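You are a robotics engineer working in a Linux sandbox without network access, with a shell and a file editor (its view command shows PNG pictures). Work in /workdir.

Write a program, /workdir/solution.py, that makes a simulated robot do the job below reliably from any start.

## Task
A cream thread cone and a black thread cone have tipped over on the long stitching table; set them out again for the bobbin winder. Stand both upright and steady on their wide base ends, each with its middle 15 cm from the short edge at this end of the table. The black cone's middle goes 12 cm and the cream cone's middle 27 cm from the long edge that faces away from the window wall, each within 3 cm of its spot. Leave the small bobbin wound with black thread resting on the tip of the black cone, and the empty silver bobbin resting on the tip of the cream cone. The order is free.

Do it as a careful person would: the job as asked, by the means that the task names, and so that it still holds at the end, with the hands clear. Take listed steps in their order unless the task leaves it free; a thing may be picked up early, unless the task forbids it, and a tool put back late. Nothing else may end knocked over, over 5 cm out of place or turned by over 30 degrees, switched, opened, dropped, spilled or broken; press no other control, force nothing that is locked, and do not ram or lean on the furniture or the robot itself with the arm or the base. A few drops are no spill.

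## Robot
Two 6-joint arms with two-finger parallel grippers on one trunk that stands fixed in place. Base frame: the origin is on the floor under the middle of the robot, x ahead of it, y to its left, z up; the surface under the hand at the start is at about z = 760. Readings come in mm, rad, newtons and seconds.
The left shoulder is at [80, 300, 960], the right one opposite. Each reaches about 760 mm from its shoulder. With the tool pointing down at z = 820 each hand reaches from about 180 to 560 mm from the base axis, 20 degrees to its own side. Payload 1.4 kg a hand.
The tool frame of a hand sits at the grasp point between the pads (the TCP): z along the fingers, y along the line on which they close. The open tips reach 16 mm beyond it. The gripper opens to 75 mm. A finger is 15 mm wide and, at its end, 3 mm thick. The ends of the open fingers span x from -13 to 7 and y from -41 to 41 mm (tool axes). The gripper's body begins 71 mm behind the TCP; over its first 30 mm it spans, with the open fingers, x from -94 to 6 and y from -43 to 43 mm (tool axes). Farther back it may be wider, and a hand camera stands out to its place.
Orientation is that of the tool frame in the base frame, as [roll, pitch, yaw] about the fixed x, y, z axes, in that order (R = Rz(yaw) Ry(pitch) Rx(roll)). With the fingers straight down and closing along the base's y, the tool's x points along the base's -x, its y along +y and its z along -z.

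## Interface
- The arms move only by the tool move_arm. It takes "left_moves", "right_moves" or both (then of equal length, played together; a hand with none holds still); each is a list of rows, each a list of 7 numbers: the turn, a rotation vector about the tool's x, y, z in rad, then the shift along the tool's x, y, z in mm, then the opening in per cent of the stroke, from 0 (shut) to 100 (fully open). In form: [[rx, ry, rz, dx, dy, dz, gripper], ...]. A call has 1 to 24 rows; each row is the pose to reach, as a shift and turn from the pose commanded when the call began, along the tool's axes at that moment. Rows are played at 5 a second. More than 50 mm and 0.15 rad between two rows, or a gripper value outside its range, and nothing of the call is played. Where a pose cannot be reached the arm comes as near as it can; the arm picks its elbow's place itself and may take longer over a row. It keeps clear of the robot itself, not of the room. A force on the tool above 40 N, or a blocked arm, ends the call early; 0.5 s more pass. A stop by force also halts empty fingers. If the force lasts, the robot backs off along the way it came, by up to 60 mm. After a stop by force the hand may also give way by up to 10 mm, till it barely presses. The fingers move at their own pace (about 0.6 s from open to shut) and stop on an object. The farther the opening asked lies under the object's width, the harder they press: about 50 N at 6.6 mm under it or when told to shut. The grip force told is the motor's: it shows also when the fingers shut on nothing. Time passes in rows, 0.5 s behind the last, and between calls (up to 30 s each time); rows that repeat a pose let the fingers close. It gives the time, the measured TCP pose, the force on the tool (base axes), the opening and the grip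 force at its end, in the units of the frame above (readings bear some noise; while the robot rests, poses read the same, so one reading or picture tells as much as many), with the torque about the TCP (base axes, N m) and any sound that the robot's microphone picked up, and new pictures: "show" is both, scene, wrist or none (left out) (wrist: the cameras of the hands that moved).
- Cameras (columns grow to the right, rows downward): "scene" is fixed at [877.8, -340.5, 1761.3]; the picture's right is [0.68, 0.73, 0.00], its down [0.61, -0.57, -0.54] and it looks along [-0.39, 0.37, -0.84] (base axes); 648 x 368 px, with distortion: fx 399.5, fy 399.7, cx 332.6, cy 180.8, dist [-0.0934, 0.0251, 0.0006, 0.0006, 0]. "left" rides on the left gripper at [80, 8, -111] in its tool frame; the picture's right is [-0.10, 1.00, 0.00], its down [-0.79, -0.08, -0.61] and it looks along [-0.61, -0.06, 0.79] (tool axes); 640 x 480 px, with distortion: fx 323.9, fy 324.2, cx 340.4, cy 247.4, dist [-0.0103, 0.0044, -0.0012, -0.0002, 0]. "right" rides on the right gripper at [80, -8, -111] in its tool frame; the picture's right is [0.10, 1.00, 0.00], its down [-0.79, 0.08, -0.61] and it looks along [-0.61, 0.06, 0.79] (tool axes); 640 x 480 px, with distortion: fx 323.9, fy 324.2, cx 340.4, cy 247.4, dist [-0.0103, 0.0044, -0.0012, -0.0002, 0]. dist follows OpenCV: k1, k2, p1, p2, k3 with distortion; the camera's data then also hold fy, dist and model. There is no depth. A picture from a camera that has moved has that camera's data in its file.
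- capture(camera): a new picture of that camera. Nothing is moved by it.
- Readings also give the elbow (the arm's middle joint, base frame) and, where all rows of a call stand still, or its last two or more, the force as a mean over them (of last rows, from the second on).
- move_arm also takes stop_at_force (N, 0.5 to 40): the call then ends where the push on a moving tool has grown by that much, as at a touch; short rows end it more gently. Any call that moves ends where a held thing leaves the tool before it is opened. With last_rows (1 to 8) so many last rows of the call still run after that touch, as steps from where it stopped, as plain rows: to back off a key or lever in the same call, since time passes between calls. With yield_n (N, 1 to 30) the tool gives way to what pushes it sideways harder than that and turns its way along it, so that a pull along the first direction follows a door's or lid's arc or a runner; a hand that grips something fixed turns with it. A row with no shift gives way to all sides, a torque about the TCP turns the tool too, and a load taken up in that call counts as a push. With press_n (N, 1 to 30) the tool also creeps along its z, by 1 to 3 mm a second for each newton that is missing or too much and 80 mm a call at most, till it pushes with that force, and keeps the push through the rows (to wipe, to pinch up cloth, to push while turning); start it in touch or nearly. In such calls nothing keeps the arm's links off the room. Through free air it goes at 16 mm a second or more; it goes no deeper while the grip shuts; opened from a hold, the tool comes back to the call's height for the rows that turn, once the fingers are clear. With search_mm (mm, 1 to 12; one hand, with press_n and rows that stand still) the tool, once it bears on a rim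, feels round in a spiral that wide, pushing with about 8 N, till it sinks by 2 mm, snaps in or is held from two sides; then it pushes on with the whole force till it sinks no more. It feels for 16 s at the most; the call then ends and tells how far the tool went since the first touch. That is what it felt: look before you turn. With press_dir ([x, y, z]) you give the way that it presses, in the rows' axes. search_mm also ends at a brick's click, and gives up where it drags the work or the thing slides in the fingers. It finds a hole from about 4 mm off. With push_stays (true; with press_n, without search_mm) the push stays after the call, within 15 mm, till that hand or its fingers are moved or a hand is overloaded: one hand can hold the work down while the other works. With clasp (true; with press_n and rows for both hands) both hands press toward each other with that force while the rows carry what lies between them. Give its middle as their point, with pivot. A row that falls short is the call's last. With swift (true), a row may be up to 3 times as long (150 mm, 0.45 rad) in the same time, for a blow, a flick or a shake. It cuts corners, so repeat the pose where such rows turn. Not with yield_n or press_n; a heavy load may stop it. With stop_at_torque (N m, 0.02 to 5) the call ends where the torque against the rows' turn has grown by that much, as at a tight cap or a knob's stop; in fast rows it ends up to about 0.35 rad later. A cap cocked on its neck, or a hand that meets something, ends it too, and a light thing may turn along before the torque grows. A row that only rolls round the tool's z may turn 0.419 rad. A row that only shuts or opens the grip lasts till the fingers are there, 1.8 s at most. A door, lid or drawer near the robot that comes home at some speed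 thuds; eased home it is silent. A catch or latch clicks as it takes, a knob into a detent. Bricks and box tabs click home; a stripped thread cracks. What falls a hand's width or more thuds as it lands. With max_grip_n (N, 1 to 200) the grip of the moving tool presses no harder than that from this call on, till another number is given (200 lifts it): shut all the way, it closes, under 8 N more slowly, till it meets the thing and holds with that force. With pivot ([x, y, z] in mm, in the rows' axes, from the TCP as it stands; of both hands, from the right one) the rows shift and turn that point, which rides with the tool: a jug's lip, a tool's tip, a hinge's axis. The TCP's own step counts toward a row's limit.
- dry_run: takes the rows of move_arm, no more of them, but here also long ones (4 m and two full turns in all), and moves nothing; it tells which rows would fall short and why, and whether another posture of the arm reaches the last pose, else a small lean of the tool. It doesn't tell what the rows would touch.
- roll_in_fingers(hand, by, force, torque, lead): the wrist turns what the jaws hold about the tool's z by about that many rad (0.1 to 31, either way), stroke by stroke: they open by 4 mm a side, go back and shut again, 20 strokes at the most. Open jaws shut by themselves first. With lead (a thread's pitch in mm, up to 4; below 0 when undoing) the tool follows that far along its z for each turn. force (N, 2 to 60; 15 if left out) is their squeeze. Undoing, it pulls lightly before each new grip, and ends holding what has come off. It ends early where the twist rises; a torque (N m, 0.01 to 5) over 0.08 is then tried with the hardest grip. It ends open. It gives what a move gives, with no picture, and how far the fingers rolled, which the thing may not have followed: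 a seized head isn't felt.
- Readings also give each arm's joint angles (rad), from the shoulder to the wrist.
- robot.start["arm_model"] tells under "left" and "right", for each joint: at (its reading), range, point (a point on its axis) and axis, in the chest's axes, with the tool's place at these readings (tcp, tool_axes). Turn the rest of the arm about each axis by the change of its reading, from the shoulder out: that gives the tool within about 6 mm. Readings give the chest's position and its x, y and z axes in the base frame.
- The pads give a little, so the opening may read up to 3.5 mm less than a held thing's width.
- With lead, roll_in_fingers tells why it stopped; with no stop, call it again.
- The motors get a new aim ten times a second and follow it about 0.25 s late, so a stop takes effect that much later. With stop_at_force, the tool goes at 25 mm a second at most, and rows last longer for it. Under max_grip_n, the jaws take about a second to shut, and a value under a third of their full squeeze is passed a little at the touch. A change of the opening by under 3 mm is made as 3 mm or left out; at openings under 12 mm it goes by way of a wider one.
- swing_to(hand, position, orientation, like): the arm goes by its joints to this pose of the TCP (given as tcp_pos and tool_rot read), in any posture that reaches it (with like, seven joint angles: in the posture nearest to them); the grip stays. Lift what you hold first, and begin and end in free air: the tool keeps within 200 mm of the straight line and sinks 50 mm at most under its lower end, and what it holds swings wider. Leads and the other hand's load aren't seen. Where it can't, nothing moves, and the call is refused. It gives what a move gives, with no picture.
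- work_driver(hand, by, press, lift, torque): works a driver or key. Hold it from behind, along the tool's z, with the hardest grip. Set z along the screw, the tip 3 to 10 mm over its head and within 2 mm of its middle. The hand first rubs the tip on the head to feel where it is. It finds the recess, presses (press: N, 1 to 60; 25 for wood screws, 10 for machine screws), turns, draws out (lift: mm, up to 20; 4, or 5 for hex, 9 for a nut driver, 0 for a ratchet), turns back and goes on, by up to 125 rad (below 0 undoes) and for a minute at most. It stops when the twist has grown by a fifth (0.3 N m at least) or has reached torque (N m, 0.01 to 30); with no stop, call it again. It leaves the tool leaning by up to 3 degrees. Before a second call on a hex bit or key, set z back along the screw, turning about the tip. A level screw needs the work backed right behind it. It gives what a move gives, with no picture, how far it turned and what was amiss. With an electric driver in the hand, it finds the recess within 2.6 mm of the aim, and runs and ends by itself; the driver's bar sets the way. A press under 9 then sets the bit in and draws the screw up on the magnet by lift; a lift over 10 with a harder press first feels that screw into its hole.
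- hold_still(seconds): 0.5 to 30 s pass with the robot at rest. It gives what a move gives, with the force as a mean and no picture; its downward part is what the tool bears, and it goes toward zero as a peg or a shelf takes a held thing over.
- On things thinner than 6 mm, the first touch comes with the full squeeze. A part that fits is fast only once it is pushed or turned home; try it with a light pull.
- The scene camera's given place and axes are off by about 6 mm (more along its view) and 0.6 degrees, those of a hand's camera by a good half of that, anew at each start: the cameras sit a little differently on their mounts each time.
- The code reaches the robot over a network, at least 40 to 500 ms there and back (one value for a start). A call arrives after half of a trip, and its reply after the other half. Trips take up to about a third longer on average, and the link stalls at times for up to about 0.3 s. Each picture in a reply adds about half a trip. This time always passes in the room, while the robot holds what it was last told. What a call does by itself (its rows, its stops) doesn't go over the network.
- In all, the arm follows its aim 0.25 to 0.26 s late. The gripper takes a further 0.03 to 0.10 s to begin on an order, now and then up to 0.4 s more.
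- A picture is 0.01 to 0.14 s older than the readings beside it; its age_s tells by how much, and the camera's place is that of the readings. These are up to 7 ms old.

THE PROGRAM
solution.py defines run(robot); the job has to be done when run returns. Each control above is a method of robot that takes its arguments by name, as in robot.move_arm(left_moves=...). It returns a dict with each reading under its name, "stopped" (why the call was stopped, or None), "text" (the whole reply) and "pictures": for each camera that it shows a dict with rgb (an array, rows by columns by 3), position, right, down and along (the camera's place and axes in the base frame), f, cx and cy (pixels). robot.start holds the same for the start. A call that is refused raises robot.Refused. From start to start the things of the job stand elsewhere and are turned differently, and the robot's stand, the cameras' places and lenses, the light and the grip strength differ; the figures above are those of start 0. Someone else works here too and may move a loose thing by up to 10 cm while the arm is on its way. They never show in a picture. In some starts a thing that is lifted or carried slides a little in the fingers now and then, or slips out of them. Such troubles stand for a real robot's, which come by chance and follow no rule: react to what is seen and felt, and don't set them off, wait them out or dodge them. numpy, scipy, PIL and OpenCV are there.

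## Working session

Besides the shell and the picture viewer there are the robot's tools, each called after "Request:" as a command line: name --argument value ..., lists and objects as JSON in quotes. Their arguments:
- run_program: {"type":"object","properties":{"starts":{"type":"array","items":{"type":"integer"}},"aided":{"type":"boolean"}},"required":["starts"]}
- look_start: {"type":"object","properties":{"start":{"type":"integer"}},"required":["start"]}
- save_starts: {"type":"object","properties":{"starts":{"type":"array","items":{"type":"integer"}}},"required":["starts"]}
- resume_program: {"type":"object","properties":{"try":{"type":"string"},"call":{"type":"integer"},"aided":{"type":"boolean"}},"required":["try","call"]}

Start 0 reads:
time_s: 0.0
left_tcp_pos: [398.3, 299.7, 886.9]
left_tool_rot: [3.135, 0.005, 3.131]
left_force: [-0.2, 0.5, -0.2]
left_moment: [0.01, 0.0, 0.0]
left_opening: 75.0
left_grasp_force: 0.0
left_joint angles: [0.005, 0.464, 0.0, 1.621, 1.051, 1.578, -0.005]
left_elbow: [198.0, 298.9, 1196.0]
right_tcp_pos: [393.9, -300.2, 885.1]
right_tool_rot: [-3.135, -0.012, -3.131]
right_force: [-1.4, -0.4, 0.5]
right_moment: [0.01, -0.01, -0.02]
right_opening: 75.0
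right_grasp_force: 0.1
right_joint angles: [0.003, 0.468, 0.0, 1.628, 1.058, 1.578, -0.007]
right_elbow: [198.9, -298.8, 1196.1]
chest position: [0.0, 0.0, 959.9]
chest axes: [[1.0, 0.0, 0.0], [0.0, 1.0, 0.0], [0.0, 0.0, 1.0]]
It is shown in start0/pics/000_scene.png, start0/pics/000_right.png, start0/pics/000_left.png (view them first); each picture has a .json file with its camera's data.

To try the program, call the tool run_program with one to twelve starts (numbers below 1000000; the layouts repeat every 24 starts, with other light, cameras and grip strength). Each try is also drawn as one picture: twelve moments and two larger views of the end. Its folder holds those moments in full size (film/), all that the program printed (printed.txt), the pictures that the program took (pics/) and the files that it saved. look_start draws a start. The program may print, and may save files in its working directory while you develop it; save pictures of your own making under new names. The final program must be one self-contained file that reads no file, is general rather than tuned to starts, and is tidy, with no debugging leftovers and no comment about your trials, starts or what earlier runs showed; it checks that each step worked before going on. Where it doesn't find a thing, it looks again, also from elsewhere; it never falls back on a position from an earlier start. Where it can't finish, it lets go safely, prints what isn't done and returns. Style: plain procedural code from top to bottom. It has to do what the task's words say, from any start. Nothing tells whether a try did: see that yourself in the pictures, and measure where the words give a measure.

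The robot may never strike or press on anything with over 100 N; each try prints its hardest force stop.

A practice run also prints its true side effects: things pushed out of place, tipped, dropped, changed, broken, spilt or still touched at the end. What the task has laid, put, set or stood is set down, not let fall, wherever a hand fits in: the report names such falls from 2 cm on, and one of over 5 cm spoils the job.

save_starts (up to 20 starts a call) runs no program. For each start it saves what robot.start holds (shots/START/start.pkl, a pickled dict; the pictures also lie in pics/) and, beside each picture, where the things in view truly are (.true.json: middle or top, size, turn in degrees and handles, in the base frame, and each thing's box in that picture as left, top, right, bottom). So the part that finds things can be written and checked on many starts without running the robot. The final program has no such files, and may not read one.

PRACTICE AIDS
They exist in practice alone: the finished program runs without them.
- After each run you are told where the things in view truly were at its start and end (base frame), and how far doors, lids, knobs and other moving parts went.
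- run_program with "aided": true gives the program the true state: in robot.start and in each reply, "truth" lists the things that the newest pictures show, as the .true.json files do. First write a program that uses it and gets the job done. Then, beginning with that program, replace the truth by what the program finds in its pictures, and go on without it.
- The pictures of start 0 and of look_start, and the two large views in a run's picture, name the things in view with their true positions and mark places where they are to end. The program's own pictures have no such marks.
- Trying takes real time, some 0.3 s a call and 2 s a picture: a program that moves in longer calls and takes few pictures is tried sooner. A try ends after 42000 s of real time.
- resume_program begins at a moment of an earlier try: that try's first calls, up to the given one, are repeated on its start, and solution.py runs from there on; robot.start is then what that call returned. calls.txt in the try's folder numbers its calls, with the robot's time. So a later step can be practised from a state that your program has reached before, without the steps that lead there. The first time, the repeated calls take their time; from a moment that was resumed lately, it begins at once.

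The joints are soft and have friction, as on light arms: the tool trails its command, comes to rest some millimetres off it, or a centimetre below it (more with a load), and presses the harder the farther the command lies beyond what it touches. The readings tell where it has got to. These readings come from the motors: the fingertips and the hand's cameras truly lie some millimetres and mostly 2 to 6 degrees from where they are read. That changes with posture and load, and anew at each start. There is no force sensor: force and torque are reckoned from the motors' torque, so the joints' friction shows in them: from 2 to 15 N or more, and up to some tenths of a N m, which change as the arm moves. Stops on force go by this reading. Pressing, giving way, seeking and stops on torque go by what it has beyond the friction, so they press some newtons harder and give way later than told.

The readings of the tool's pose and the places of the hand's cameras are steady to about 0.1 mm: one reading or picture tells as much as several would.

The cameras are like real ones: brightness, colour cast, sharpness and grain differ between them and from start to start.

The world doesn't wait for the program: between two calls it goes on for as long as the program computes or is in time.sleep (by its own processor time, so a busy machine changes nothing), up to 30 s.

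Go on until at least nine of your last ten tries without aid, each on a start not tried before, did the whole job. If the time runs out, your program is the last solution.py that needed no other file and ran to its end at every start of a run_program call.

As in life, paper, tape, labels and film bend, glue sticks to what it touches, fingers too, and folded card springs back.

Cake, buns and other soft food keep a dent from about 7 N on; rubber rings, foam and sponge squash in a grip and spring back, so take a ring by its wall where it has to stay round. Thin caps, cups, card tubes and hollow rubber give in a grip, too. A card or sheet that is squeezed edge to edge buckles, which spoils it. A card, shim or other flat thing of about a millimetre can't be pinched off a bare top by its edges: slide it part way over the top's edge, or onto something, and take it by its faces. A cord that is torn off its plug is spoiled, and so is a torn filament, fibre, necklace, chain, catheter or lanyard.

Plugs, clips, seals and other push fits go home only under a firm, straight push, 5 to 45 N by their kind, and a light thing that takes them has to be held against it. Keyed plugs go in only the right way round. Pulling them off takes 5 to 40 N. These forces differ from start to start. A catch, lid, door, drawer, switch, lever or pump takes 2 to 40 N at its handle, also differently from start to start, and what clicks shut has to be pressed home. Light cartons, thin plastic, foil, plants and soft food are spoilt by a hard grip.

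```bash
cd /workdir; ls -laR . | head -50; cat start0/pics/*.json
```

```text
.:
total 16
drwxr-xr-x  4 agent agent 4096 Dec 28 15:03 .
drwxr-xr-x 22 root  root  4096 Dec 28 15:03 ..
drwxr-xr-x  2 agent agent 4096 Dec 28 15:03 pics
drwxr-xr-x  3 agent agent 4096 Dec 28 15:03 start0

./pics:
total 8
drwxr-xr-x 2 agent agent 4096 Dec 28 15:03 .
drwxr-xr-x 4 agent agent 4096 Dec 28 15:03 ..

./start0:
total 12
drwxr-xr-x 3 agent agent 4096 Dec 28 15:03 .
drwxr-xr-x 4 agent agent 4096 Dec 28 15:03 ..
drwxr-xr-x 2 agent agent 4096 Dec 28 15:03 pics

./start0/pics:
total 956
drwxr-xr-x 2 agent agent   4096 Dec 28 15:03 .
drwxr-xr-x 3 agent agent   4096 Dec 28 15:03 ..
-rw-r--r-- 1 agent agent    273 Jan  1  1970 000_left.json
-rw-r--r-- 1 agent agent 293594 Jan  1  1970 000_left.png
-rw-r--r-- 1 agent agent    277 Jan  1  1970 000_right.json
-rw-r--r-- 1 agent agent 298623 Jan  1  1970 000_right.png
-rw-r--r-- 1 agent agent    272 Jan  1  1970 000_scene.json
-rw-r--r-- 1 agent agent 363527 Jan  1  1970 000_scene.png
{"position": [317.0, 307.9, 997.7], "right": [0.1081, 0.9941, 0.0095], "down": [0.784, -0.0911, 0.614], "along": [0.6113, -0.059, -0.7892], "f": 323.9, "cx": 340.4, "cy": 247.4, "fy": 324.2, "dist": [-0.0103, 0.0044, -0.0012, -0.0002, 0], "model": "radial", "age_s": 0.023}{"position": [316.0, -307.9, 996.6], "right": [-0.1082, 0.9941, -0.0037], "down": [0.7945, 0.0888, 0.6006], "along": [0.5975, 0.0621, -0.7995], "f": 323.9, "cx": 340.4, "cy": 247.4, "fy": 324.2, "dist": [-0.0103, 0.0044, -0.0012, -0.0002, 0], "model": "radial", "age_s": 0.032}{"position": [877.8, -340.5, 1761.3], "right": [0.6837, 0.7297, 0.0], "down": [0.6137, -0.575, -0.5411], "along": [-0.3948, 0.3699, -0.841], "f": 399.5, "cx": 332.6, "cy": 180.8, "fy": 399.7, "dist": [-0.0934, 0.0251, 0.0006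, 0.0006, 0], "model": "radial", "age_s": 0.095}
```

View /workdir/start0/pics/000_scene.png

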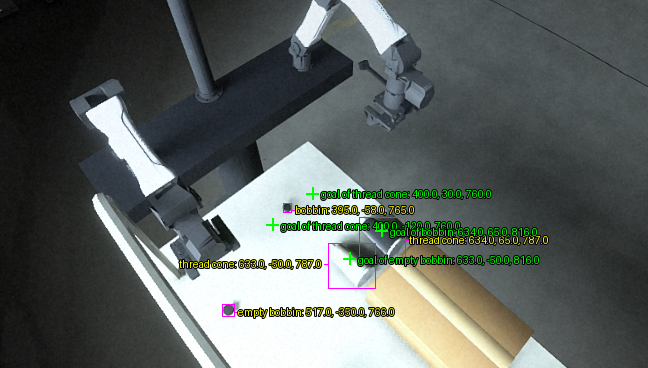

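View /workdir/start0/pics/000_right.png

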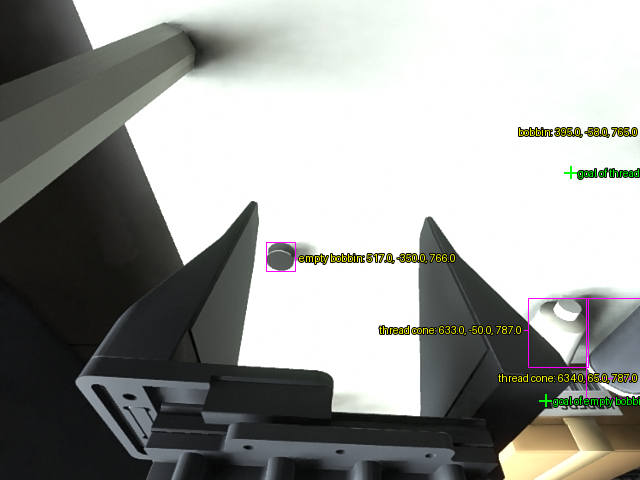

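View /workdir/start0/pics/000_left.png

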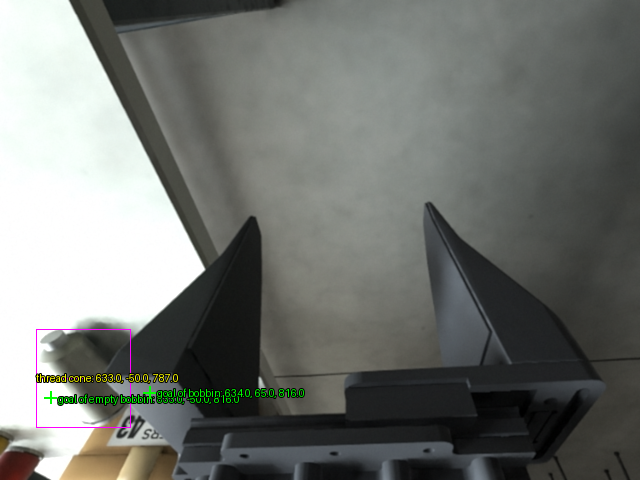

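Request:
save_starts --starts '[0,1,2,3,4,5,6,7,8,9,10,11,12,13,14,15,16,17,18,19]'

```text
shots/0: start.pkl, pics/000_scene.true.json, pics/000_right.true.json, pics/000_left.true.json
shots/1: start.pkl, pics/000_scene.true.json, pics/000_right.true.json, pics/000_left.true.json
shots/2: start.pkl, pics/000_scene.true.json, pics/000_right.true.json, pics/000_left.true.json
shots/3: start.pkl, pics/000_scene.true.json, pics/000_right.true.json, pics/000_left.true.json
shots/4: start.pkl, pics/000_scene.true.json, pics/000_right.true.json, pics/000_left.true.json
shots/5: start.pkl, pics/000_scene.true.json, pics/000_right.true.json, pics/000_left.true.json
shots/6: start.pkl, pics/000_scene.true.json, pics/000_right.true.json, pics/000_left.true.json
shots/7: start.pkl, pics/000_scene.true.json, pics/000_right.true.json, pics/000_left.true.json
shots/8: start.pkl, pics/000_scene.true.json, pics/000_right.true.json, pics/000_left.true.json
shots/9: start.pkl, pics/000_scene.true.json, pics/000_right.true.json, pics/000_left.true.json
shots/10: start.pkl, pics/000_scene.true.json, pics/000_right.true.json, pics/000_left.true.json
shots/11: start.pkl, pics/000_scene.true.json, pics/000_right.true.json, pics/000_left.true.json
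shots/12: start.pkl, pics/000_scene.true.json, pics/000_right.true.json, pics/000_left.true.json
shots/13: start.pkl, pics/000_scene.true.json, pics/000_right.true.json, pics/000_left.true.json
shots/14: start.pkl, pics/000_scene.true.json, pics/000_right.true.json, pics/000_left.true.json
shots/15: start.pkl, pics/000_scene.true.json, pics/000_right.true.json, pics/000_left.true.json
shots/16: start.pkl, pics/000_scene.true.json, pics/000_right.true.json, pics/000_left.true.json
shots/17: start.pkl, pics/000_scene.true.json, pics/000_right.true.json, pics/000_left.true.json
shots/18: start.pkl, pics/000_scene.true.json, pics/000_right.true.json, pics/000_left.true.json
shots/19: start.pkl, pics/000_scene.true.json, pics/000_right.true.json, pics/000_left.true.json
```

```bash
cd /workdir; ls -R shots | head -40; nproc; free -g; python3 -c "import cv2, scipy, numpy; print(cv2.__version__, scipy.__version__, numpy.__version__)"; pip list 2>/dev/null
```

```text
shots:
0
1
10
11
12
13
14
15
16
17
18
19
2
3
4
5
6
7
8
9

shots/0:
pics
start.pkl

shots/0/pics:
000_left.json
000_left.png
000_left.true.json
000_right.json
000_right.png
000_right.true.json
000_scene.json
000_scene.png
000_scene.true.json

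shots/1:
pics
start.pkl
2
               total        used        free      shared  buff/cache   available
Mem:               3           0           3           0           0           3
Swap:              0           0           0
4.12.0 1.16.1 2.3.5
```

Request:
save_starts --starts '[20,21,22,23,24,25,26,27,28,29,30,31,32,33,34,35,36,37,38,39]'

```text
shots/20: start.pkl, pics/000_scene.true.json, pics/000_right.true.json, pics/000_left.true.json
shots/21: start.pkl, pics/000_scene.true.json, pics/000_right.true.json, pics/000_left.true.json
shots/22: start.pkl, pics/000_scene.true.json, pics/000_right.true.json, pics/000_left.true.json
shots/23: start.pkl, pics/000_scene.true.json, pics/000_right.true.json, pics/000_left.true.json
shots/24: start.pkl, pics/000_scene.true.json, pics/000_right.true.json, pics/000_left.true.json
shots/25: start.pkl, pics/000_scene.true.json, pics/000_right.true.json, pics/000_left.true.json
shots/26: start.pkl, pics/000_scene.true.json, pics/000_right.true.json, pics/000_left.true.json
shots/27: start.pkl, pics/000_scene.true.json, pics/000_right.true.json, pics/000_left.true.json
shots/28: start.pkl, pics/000_scene.true.json, pics/000_right.true.json, pics/000_left.true.json
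shots/29: start.pkl, pics/000_scene.true.json, pics/000_right.true.json, pics/000_left.true.json
shots/30: start.pkl, pics/000_scene.true.json, pics/000_right.true.json, pics/000_left.true.json
shots/31: start.pkl, pics/000_scene.true.json, pics/000_right.true.json, pics/000_left.true.json
shots/32: start.pkl, pics/000_scene.true.json, pics/000_right.true.json, pics/000_left.true.json
shots/33: start.pkl, pics/000_scene.true.json, pics/000_right.true.json, pics/000_left.true.json
shots/34: start.pkl, pics/000_scene.true.json, pics/000_right.true.json, pics/000_left.true.json
shots/35: start.pkl, pics/000_scene.true.json, pics/000_right.true.json, pics/000_left.true.json
shots/36: start.pkl, pics/000_scene.true.json, pics/000_right.true.json, pics/000_left.true.json
shots/37: start.pkl, pics/000_scene.true.json, pics/000_right.true.json, pics/000_left.true.json
shots/38: start.pkl, pics/000_scene.true.json, pics/000_right.true.json, pics/000_left.true.json
shots/39: start.pkl, pics/000_scene.true.json, pics/000_right.true.json, pics/000_left.true.json
```

```bash
cd /workdir; cat shots/0/pics/000_scene.true.json; echo; cat shots/0/pics/000_right.true.json; echo; python3 -c "
import pickle
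d=pickle.load(open('shots/0/start.pkl','rb'))
for k,v in d.items():
    if k!='pictures': print(k, ':', v)
for k,v in d['pictures'].items():
    print(k, {a:(b if a!='rgb' else b.shape) for a,b in v.items()})
"
```

```text
{"time_s": 0.0, "things": [{"name": "thread cone", "centre": [633.0, -50.0, 787.0], "size": [66.0, 66.0, 125.0], "yaw": -90.0, "tilt": 96, "foot_top_z": [739.0, 835.0], "box": [328, 243, 375, 288]}, {"name": "thread cone", "centre": [634.0, 65.0, 787.0], "size": [66.0, 66.0, 125.0], "yaw": -90.0, "tilt": 96, "foot_top_z": [742.0, 832.0], "box": [359, 217, 405, 259]}, {"name": "empty bobbin", "centre": [517.0, -350.0, 766.0], "size": [26.0, 25.0, 12.0], "yaw": -13.0, "tilt": 0, "foot_top_z": [760.0, 772.0], "box": [222, 304, 234, 316]}, {"name": "bobbin", "centre": [395.0, -58.0, 765.0], "size": [24.0, 24.0, 11.0], "yaw": 120.0, "tilt": 0, "foot_top_z": [760.0, 771.0], "box": [283, 203, 291, 212]}]}
{"time_s": 0.0, "things": [{"name": "thread cone", "centre": [633.0, -50.0, 787.0], "size": [66.0, 66.0, 125.0], "yaw": -90.0, "tilt": 96, "foot_top_z": [739.0, 835.0], "box": [528, 298, 588, 367]}, {"name": "thread cone", "centre": [634.0, 65.0, 787.0], "size": [66.0, 66.0, 125.0], "yaw": -90.0, "tilt": 96, "foot_top_z": [742.0, 832.0], "box": [586, 298, 682, 398]}, {"name": "empty bobbin", "centre": [517.0, -350.0, 766.0], "size": [26.0, 25.0, 12.0], "yaw": -13.0, "tilt": 0, "foot_top_z": [760.0, 772.0], "box": [266, 242, 295, 271]}, {"name": "bobbin", "centre": [395.0, -58.0, 765.0], "size": [24.0, 24.0, 11.0], "yaw": 120.0, "tilt": 0, "foot_top_z": [760.0, 771.0], "box": [647, 115, 682, 155]}]}
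stopped : None
text : time_s: 0.0
left_tcp_pos: [398.3, 299.7, 886.9]
left_tool_rot: [3.135, 0.005, 3.131]
left_force: [-0.2, 0.5, -0.2]
left_moment: [0.01, 0.0, 0.0]
left_opening: 75.0
left_grasp_force: 0.0
left_joint angles: [0.005, 0.464, 0.0, 1.621, 1.051, 1.578, -0.005]
left_elbow: [198.0, 298.9, 1196.0]
right_tcp_pos: [393.9, -300.2, 885.1]
right_tool_rot: [-3.135, -0.012, -3.131]
right_force: [-1.4, -0.4, 0.5]
right_moment: [0.01, -0.01, -0.02]
right_opening: 75.0
right_grasp_force: 0.1
right_joint angles: [0.003, 0.468, 0.0, 1.628, 1.058, 1.578, -0.007]
right_elbow: [198.9, -298.8, 1196.1]
chest position: [0.0, 0.0, 959.9]
chest axes: [[1.0, 0.0, 0.0], [0.0, 1.0, 0.0], [0.0, 0.0, 1.0]]
time_s : 0.0
left_tcp_pos : [398.3, 299.7, 886.9]
left_tool_rot : [3.135, 0.005, 3.131]
left_force : [-0.2, 0.5, -0.2]
left_moment : [0.01, 0.0, 0.0]
left_opening : 75.0
left_grasp_force : 0.0
left_joint angles : [0.005, 0.464, 0.0, 1.621, 1.051, 1.578, -0.005]
left_elbow : [198.0, 298.9, 1196.0]
right_tcp_pos : [393.9, -300.2, 885.1]
right_tool_rot : [-3.135, -0.012, -3.131]
right_force : [-1.4, -0.4, 0.5]
right_moment : [0.01, -0.01, -0.02]
right_opening : 75.0
right_grasp_force : 0.1
right_joint angles : [0.003, 0.468, 0.0, 1.628, 1.058, 1.578, -0.007]
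right_elbow : [198.9, -298.8, 1196.1]
chest position : [0.0, 0.0, 959.9]
chest axes : [[1.0, 0.0, 0.0], [0.0, 1.0, 0.0], [0.0, 0.0, 1.0]]
arm_model : {'left': {'at': [0.00506, 0.46443, 0.0, 1.62193, 1.05034, 1.5783, -0.00559], 'range': [[-2.58309, 3.01942], [-1.53589, 2.05949], [0.0, 0.0], [0.03491, 3.05433], [-1.53589, 1.53589], [0.03491, 3.10669], [-2.05949, 2.05949]], 'point': [[60.0, 300.0, -40.9], [80.0, 299.9, 0.0], [80.0, 299.9, 0.0], [198.2, 299.3, 236.0], [441.0, 298.0, 167.5], [480.8, 297.8, 93.6], [441.5, 298.3, 58.2]], 'axis': [[0.0, 0.0, -1.0], [0.0051, 1.0, 0.0], [0.0, 0.0, 0.0], [0.0051, 1.0, 0.0], [0.0051, 1.0, 0.0], [1.0, -0.0051, 0.0049], [-0.005, -0.0075, 1.0]], 'slides': [False, False, False, False, False, False, False], 'tcp': [398.2, 299.8, -73.1], 'tool_axes': [[-0.9999, 0.0107, -0.0049], [0.0107, 0.9999, 0.0075], [0.005, 0.0075, -1.0]]}, 'right': {'at': [0.00367, 0.46688, 0.0, 1.62874, 1.05819, 1.57778, -0.00681], 'range': [[-2.58309, 3.01942], [-1.53589, 2.05949], [0.0, 0.0], [0.03491, 3.05433], [-1.53589, 1.53589], [0.03491, 3.10669], [-2.05949, 2.05949]], 'point': [[60.0, -300.0, -40.9], [80.0, -299.9, 0.0], [80.0, -299.9, 0.0], [198.8, -299.5, 235.7], [440.9, -298.6, 164.9], [479.5, -298.5, 90.4], [439.6, -298.9, 55.6]], 'axis': [[0.0, 0.0, 1.0], [-0.0036, 1.0, 0.0], [0.0, 0.0, 0.0], [-0.0036, 1.0, 0.0], [-0.0036, 1.0, 0.0], [-0.9999, -0.0036, 0.0124], [-0.0123, -0.0071, -0.9999]], 'slides': [False, False, False, False, False, False, False], 'tcp': [394.0, -300.3, -74.8], 'tool_axes': [[-0.9999, -0.0105, 0.0124], [-0.0106, 0.9999, -0.0069], [-0.0123, -0.0071, -0.9999]]}}
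scene {'position': array([ 877.8, -340.5, 1761.3]), 'right': array([0.6837, 0.7297, 0.    ]), 'down': array([ 0.6137, -0.575 , -0.5411]), 'along': array([-0.3948,  0.3699, -0.841 ]), 'f': 399.5, 'cx': 332.6, 'cy': 180.8, 'fy': 399.7, 'dist': array([-0.0934,  0.0251,  0.0006,  0.0006,  0.    ]), 'model': 'radial', 'age_s': 0.095, 'rgb': (368, 648, 3)}
right {'position': array([ 316. , -307.9,  996.6]), 'right': array([-0.1082,  0.9941, -0.0037]), 'down': array([0.7945, 0.0888, 0.6006]), 'along': array([ 0.5975,  0.0621, -0.7995]), 'f': 323.9, 'cx': 340.4, 'cy': 247.4, 'fy': 324.2, 'dist': array([-0.0103,  0.0044, -0.0012, -0.0002,  0.    ]), 'model': 'radial', 'age_s': 0.032, 'rgb': (480, 640, 3)}
left {'position': array([317. , 307.9, 997.7]), 'right': array([0.1081, 0.9941, 0.0095]), 'down': array([ 0.784 , -0.0911,  0.614 ]), 'along': array([ 0.6113, -0.059 , -0.7892]), 'f': 323.9, 'cx': 340.4, 'cy': 247.4, 'fy': 324.2, 'dist': array([-0.0103,  0.0044, -0.0012, -0.0002,  0.    ]), 'model': 'radial', 'age_s': 0.023, 'rgb': (480, 640, 3)}
```

```bash
cd /workdir
python3 -c "
import json,pickle,numpy as np
for s in range(40):
    t=json.load(open(f'shots/{s}/pics/000_scene.true.json'))['things']
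    d=pickle.load(open(f'shots/{s}/start.pkl','rb'))
    print(s, ' | '.join(f\"{x['name'][:6]} {[int(v) for v in x['centre']]} {int(x['yaw'])} {x['tilt']} {[int(v) for v in x['size']]}\" for x in t), d['pictures']['scene']['position'], d['pictures']['scene']['rgb'].shape)
"
python3 -c "
import cv2,numpy as np
for k in range(2):
  ims=[cv2.imread(f'shots/{s}/pics/000_scene.png') for s in range(12*k,12*k+12)]
  ims=[cv2.resize(i,(648,368)) for i in ims]
  for j,i in enumerate(ims): cv2.putText(i,str(12*k+j),(10,30),0,1,(0,255,255),2)
  cv2.imwrite(f'pics/m{k}.png',np.vstack([np.hstack(ims[3*r:3*r+3]) for r in range(4)]))
"
```

```text
0 thread [633, -50, 787] -90 96 [66, 66, 125] | thread [634, 65, 787] -90 96 [66, 66, 125] | empty  [517, -350, 766] -13 0 [26, 25, 12] | bobbin [395, -58, 765] 120 0 [24, 24, 11] [ 877.8 -340.5 1761.3] (368, 648, 3)
1 thread [633, 0, 787] -90 96 [66, 66, 125] | thread [634, 115, 787] -90 96 [66, 66, 125] | empty  [658, -236, 766] -26 0 [26, 25, 12] | bobbin [583, 73, 765] 96 0 [24, 24, 11] [ 788.8 -422.7 1759.8] (368, 648, 3)
2 thread [633, -50, 787] -90 96 [66, 66, 125] | thread [634, 65, 787] -90 96 [66, 66, 125] | empty  [290, -307, 766] -96 0 [26, 25, 12] | bobbin [330, -45, 765] -3 0 [24, 24, 11] | thread [657, -290, 822] 29 0 [66, 66, 125] | thread [737, -290, 822] 12 0 [66, 66, 125] [1059.8  435.1 1494.1] (368, 648, 3)
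3 thread [633, -50, 787] -90 96 [66, 66, 125] | thread [634, 65, 787] -90 96 [66, 66, 125] | empty  [519, -267, 766] -122 0 [26, 25, 12] | bobbin [280, 125, 765] -97 0 [24, 24, 11] | thread [744, -290, 822] 29 0 [66, 66, 125] | thread [824, -290, 822] 12 0 [66, 66, 125] [1037.8 -157.6 1639.7] (368, 648, 3)
4 thread [633, -50, 787] -90 96 [66, 66, 125] | thread [634, 65, 787] -90 96 [66, 66, 125] | empty  [629, -115, 766] -167 0 [26, 25, 12] | bobbin [607, 28, 765] -9 0 [24, 24, 11] [ 972.8  380.2 1586.7] (368, 648, 3)
5 thread [633, -50, 787] -90 96 [66, 66, 125] | thread [629, 69, 787] -91 96 [66, 66, 125] | empty  [672, -270, 766] -121 0 [26, 25, 12] | bobbin [398, -40, 765] -146 0 [24, 24, 11] [1006.7   90.2 1769.7] (368, 648, 3)
6 thread [633, -100, 787] -90 96 [66, 66, 125] | thread [634, 15, 787] -90 96 [66, 66, 125] | empty  [579, -157, 766] 174 0 [26, 25, 12] | bobbin [404, -97, 765] -66 0 [24, 24, 11] | thread [817, -340, 822] 29 0 [66, 66, 125] [1018.6   78.4 1677.7] (368, 648, 3)
7 thread [633, -50, 787] -90 96 [66, 66, 125] | thread [634, 65, 787] -90 96 [66, 66, 125] | empty  [477, -228, 766] 137 0 [26, 25, 12] | bobbin [423, 106, 765] -146 0 [24, 24, 11] | thread [703, -290, 822] 29 0 [66, 66, 125] | thread [783, -290, 822] 12 0 [66, 66, 125] [ 915.4  181.5 1728.3] (368, 648, 3)
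8 thread [633, 0, 787] -90 96 [66, 66, 125] | thread [634, 115, 787] -90 96 [66, 66, 125] | empty  [406, -239, 766] 70 0 [26, 25, 12] | bobbin [319, -9, 765] 68 0 [24, 24, 11] | thread [670, -240, 822] 29 0 [66, 66, 125] | thread [750, -240, 822] 12 0 [66, 66, 125] [ 753.4  619.2 1573.3] (368, 648, 3)
9 thread [621, -9, 786] 124 95 [66, 66, 125] | thread [634, 67, 786] -90 95 [66, 66, 125] | empty  [682, -76, 766] -52 0 [26, 25, 12] | bobbin [531, -12, 765] -51 0 [24, 24, 11] [ 869.6 -529.3 1554. ] (368, 648, 3)
10 thread [683, 0, 787] -90 96 [66, 66, 125] | thread [684, 115, 787] -90 96 [66, 66, 125] | empty  [623, -82, 766] -25 0 [26, 25, 12] | bobbin [514, 167, 765] 100 0 [24, 24, 11] [1069.8  -97.7 1653.1] (368, 648, 3)
11 thread [633, -100, 787] -90 96 [66, 66, 125] | thread [634, 15, 787] -90 96 [66, 66, 125] | empty  [478, -255, 766] 98 0 [26, 25, 12] | bobbin [273, 70, 765] -109 0 [24, 24, 11] | thread [742, -340, 822] 29 0 [66, 66, 125] | thread [822, -340, 822] 12 0 [66, 66, 125] [ 935.9  -94.3 1743.6] (368, 648, 3)
12 thread [633, -50, 787] -90 96 [66, 66, 125] | thread [634, 65, 787] -90 96 [66, 66, 125] | empty  [504, -98, 766] -65 0 [26, 25, 12] | bobbin [394, 94, 765] 79 0 [24, 24, 11] | thread [797, -290, 822] 29 0 [66, 66, 125] [ 798.9 -492.  1639.1] (368, 648, 3)
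13 thread [633, -50, 787] -90 96 [66, 66, 125] | thread [634, 65, 787] -90 96 [66, 66, 125] | empty  [562, -249, 766] -88 0 [26, 25, 12] | bobbin [319, 82, 765] 86 0 [24, 24, 11] [ 889.8 -302.3 1708.8] (368, 648, 3)
14 thread [633, 0, 787] -90 96 [66, 66, 125] | thread [634, 115, 787] -90 96 [66, 66, 125] | empty  [618, -83, 766] 72 0 [26, 25, 12] | bobbin [495, 101, 765] -25 0 [24, 24, 11] [ 633.9  568.7 1688.8] (368, 648, 3)
15 thread [633, -50, 787] -90 96 [66, 66, 125] | thread [634, 65, 787] -90 96 [66, 66, 125] | empty  [585, -298, 766] -25 0 [26, 25, 12] | bobbin [552, 66, 765] 109 0 [24, 24, 11] [ 960.6 -560.1 1514.3] (368, 648, 3)
16 thread [633, -102, 787] -91 96 [66, 66, 125] | thread [634, 17, 787] -90 96 [66, 66, 125] | empty  [590, -161, 766] 26 0 [26, 25, 12] | bobbin [612, 50, 765] 65 0 [24, 24, 11] [1055.6  352.2 1529.9] (368, 648, 3)
17 thread [633, -50, 787] -90 96 [66, 66, 125] | thread [634, 65, 787] -90 96 [66, 66, 125] | empty  [517, -127, 766] -69 0 [26, 25, 12] | bobbin [387, 94, 765] 138 0 [24, 24, 11] | thread [784, -290, 822] 29 0 [66, 66, 125] [ 947.2 -185.3 1702.9] (368, 648, 3)
18 thread [633, -50, 787] -90 96 [66, 66, 125] | thread [634, 63, 787] -90 95 [66, 66, 125] | empty  [644, -312, 766] -143 0 [26, 25, 12] | bobbin [659, 98, 765] 27 0 [24, 24, 11] [ 879.1  592.1 1592. ] (368, 648, 3)
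19 thread [633, -100, 787] -90 96 [66, 66, 125] | thread [634, 15, 787] -90 96 [66, 66, 125] | empty  [591, -360, 766] -99 0 [26, 25, 12] | bobbin [623, -39, 765] -129 0 [24, 24, 11] [ 723.7  504.6 1735.3] (368, 648, 3)
20 thread [633, -50, 787] -90 96 [66, 66, 125] | thread [634, 65, 787] -90 96 [66, 66, 125] | empty  [343, -306, 766] 28 0 [26, 25, 12] | bobbin [294, 122, 765] 30 0 [24, 24, 11] | thread [754, -290, 822] 29 0 [66, 66, 125] | thread [834, -290, 822] 12 0 [66, 66, 125] [ 903.1  443.1 1621.8] (368, 648, 3)
21 thread [633, 0, 787] -90 96 [66, 66, 125] | thread [634, 115, 787] -90 96 [66, 66, 125] | empty  [366, -282, 766] -51 0 [26, 25, 12] | bobbin [312, 62, 765] -111 0 [24, 24, 11] | thread [685, -240, 822] 29 0 [66, 66, 125] | thread [765, -240, 822] 12 0 [66, 66, 125] [ 871.5 -378.9 1687.4] (368, 648, 3)
22 thread [633, -100, 787] -90 96 [66, 66, 125] | thread [634, 15, 787] -90 96 [66, 66, 125] | empty  [423, -357, 766] 151 0 [26, 25, 12] | bobbin [307, -61, 765] -163 0 [24, 24, 11] | thread [699, -340, 822] 29 0 [66, 66, 125] | thread [779, -340, 822] 12 0 [66, 66, 125] [1025.6  110.5 1691.2] (368, 648, 3)
23 thread [583, 0, 787] -90 96 [66, 66, 125] | thread [584, 115, 787] -90 96 [66, 66, 125] | empty  [502, -23, 766] 174 0 [26, 25, 12] | bobbin [268, 154, 765] 30 0 [24, 24, 11] | thread [757, -240, 822] 29 0 [66, 66, 125] [ 994.8  376.6 1536.1] (368, 648, 3)
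24 thread [633, -50, 787] -90 96 [66, 66, 125] | thread [634, 65, 787] -90 96 [66, 66, 125] | empty  [517, -350, 766] -13 0 [26, 25, 12] | bobbin [395, -58, 765] 120 0 [24, 24, 11] [1157.6  229.2 1499. ] (368, 648, 3)
25 thread [633, 0, 787] -90 96 [66, 66, 125] | thread [634, 115, 787] -90 96 [66, 66, 125] | empty  [658, -236, 766] -26 0 [26, 25, 12] | bobbin [583, 73, 765] 96 0 [24, 24, 11] [ 767.2  539.4 1720.2] (368, 648, 3)
26 thread [633, -50, 787] -90 96 [66, 66, 125] | thread [634, 65, 787] -90 96 [66, 66, 125] | empty  [290, -307, 766] -96 0 [26, 25, 12] | bobbin [330, -45, 765] -3 0 [24, 24, 11] | thread [657, -290, 822] 29 0 [66, 66, 125] | thread [737, -290, 822] 12 0 [66, 66, 125] [ 165.3  435.8 1769.4] (368, 648, 3)
27 thread [633, -50, 787] -90 96 [66, 66, 125] | thread [634, 65, 787] -90 96 [66, 66, 125] | empty  [519, -267, 766] -122 0 [26, 25, 12] | bobbin [280, 125, 765] -97 0 [24, 24, 11] | thread [744, -290, 822] 29 0 [66, 66, 125] | thread [824, -290, 822] 12 0 [66, 66, 125] [ 769.8  401.7 1735.8] (368, 648, 3)
28 thread [633, -50, 787] -90 96 [66, 66, 125] | thread [634, 65, 787] -90 96 [66, 66, 125] | empty  [629, -115, 766] -167 0 [26, 25, 12] | bobbin [607, 28, 765] -9 0 [24, 24, 11] [ 556.   562.9 1678. ] (368, 648, 3)
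29 thread [633, -50, 787] -90 96 [66, 66, 125] | thread [629, 69, 787] -91 96 [66, 66, 125] | empty  [672, -270, 766] -121 0 [26, 25, 12] | bobbin [398, -40, 765] -146 0 [24, 24, 11] [ 887.7 -582.4 1604.7] (368, 648, 3)
30 thread [633, -100, 787] -90 96 [66, 66, 125] | thread [634, 15, 787] -90 96 [66, 66, 125] | empty  [579, -157, 766] 174 0 [26, 25, 12] | bobbin [404, -97, 765] -66 0 [24, 24, 11] | thread [817, -340, 822] 29 0 [66, 66, 125] [1085.4  338.3 1498.9] (368, 648, 3)
31 thread [633, -50, 787] -90 96 [66, 66, 125] | thread [634, 65, 787] -90 96 [66, 66, 125] | empty  [477, -228, 766] 137 0 [26, 25, 12] | bobbin [423, 106, 765] -146 0 [24, 24, 11] | thread [703, -290, 822] 29 0 [66, 66, 125] | thread [783, -290, 822] 12 0 [66, 66, 125] [1054.6  215.8 1590.4] (368, 648, 3)
32 thread [633, 0, 787] -90 96 [66, 66, 125] | thread [634, 115, 787] -90 96 [66, 66, 125] | empty  [406, -239, 766] 70 0 [26, 25, 12] | bobbin [319, -9, 765] 68 0 [24, 24, 11] | thread [670, -240, 822] 29 0 [66, 66, 125] | thread [750, -240, 822] 12 0 [66, 66, 125] [ 987.5 -384.7 1558.9] (368, 648, 3)
33 thread [621, -9, 786] 124 95 [66, 66, 125] | thread [634, 67, 786] -90 95 [66, 66, 125] | empty  [682, -76, 766] -52 0 [26, 25, 12] | bobbin [531, -12, 765] -51 0 [24, 24, 11] [ 595.8  662.6 1564.7] (368, 648, 3)
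34 thread [683, 0, 787] -90 96 [66, 66, 125] | thread [684, 115, 787] -90 96 [66, 66, 125] | empty  [623, -82, 766] -25 0 [26, 25, 12] | bobbin [514, 167, 765] 100 0 [24, 24, 11] [1047.1  253.9 1652.2] (368, 648, 3)
35 thread [633, -100, 787] -90 96 [66, 66, 125] | thread [634, 15, 787] -90 96 [66, 66, 125] | empty  [478, -255, 766] 98 0 [26, 25, 12] | bobbin [273, 70, 765] -109 0 [24, 24, 11] | thread [742, -340, 822] 29 0 [66, 66, 125] | thread [822, -340, 822] 12 0 [66, 66, 125] [1146.2  203.6 1487.5] (368, 648, 3)
36 thread [633, -50, 787] -90 96 [66, 66, 125] | thread [634, 65, 787] -90 96 [66, 66, 125] | empty  [504, -98, 766] -65 0 [26, 25, 12] | bobbin [394, 94, 765] 79 0 [24, 24, 11] | thread [797, -290, 822] 29 0 [66, 66, 125] [1201.1  571.4 1777.5] (368, 648, 3)
37 thread [633, -50, 787] -90 96 [66, 66, 125] | thread [634, 65, 787] -90 96 [66, 66, 125] | empty  [562, -249, 766] -88 0 [26, 25, 12] | bobbin [319, 82, 765] 86 0 [24, 24, 11] | thread [785, -290, 822] 29 0 [66, 66, 125] [ 787.5 -452.4 1685.9] (368, 648, 3)
38 thread [633, 0, 787] -90 96 [66, 66, 125] | thread [634, 115, 787] -90 96 [66, 66, 125] | empty  [618, -83, 766] 72 0 [26, 25, 12] | bobbin [495, 101, 765] -25 0 [24, 24, 11] [ 929.2   43.4 1744.8] (368, 648, 3)
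39 thread [633, -50, 787] -90 96 [66, 66, 125] | thread [634, 65, 787] -90 96 [66, 66, 125] | empty  [585, -298, 766] -25 0 [26, 25, 12] | bobbin [552, 66, 765] 109 0 [24, 24, 11] [ 101.6  428.8 1763. ] (368, 648, 3)
```

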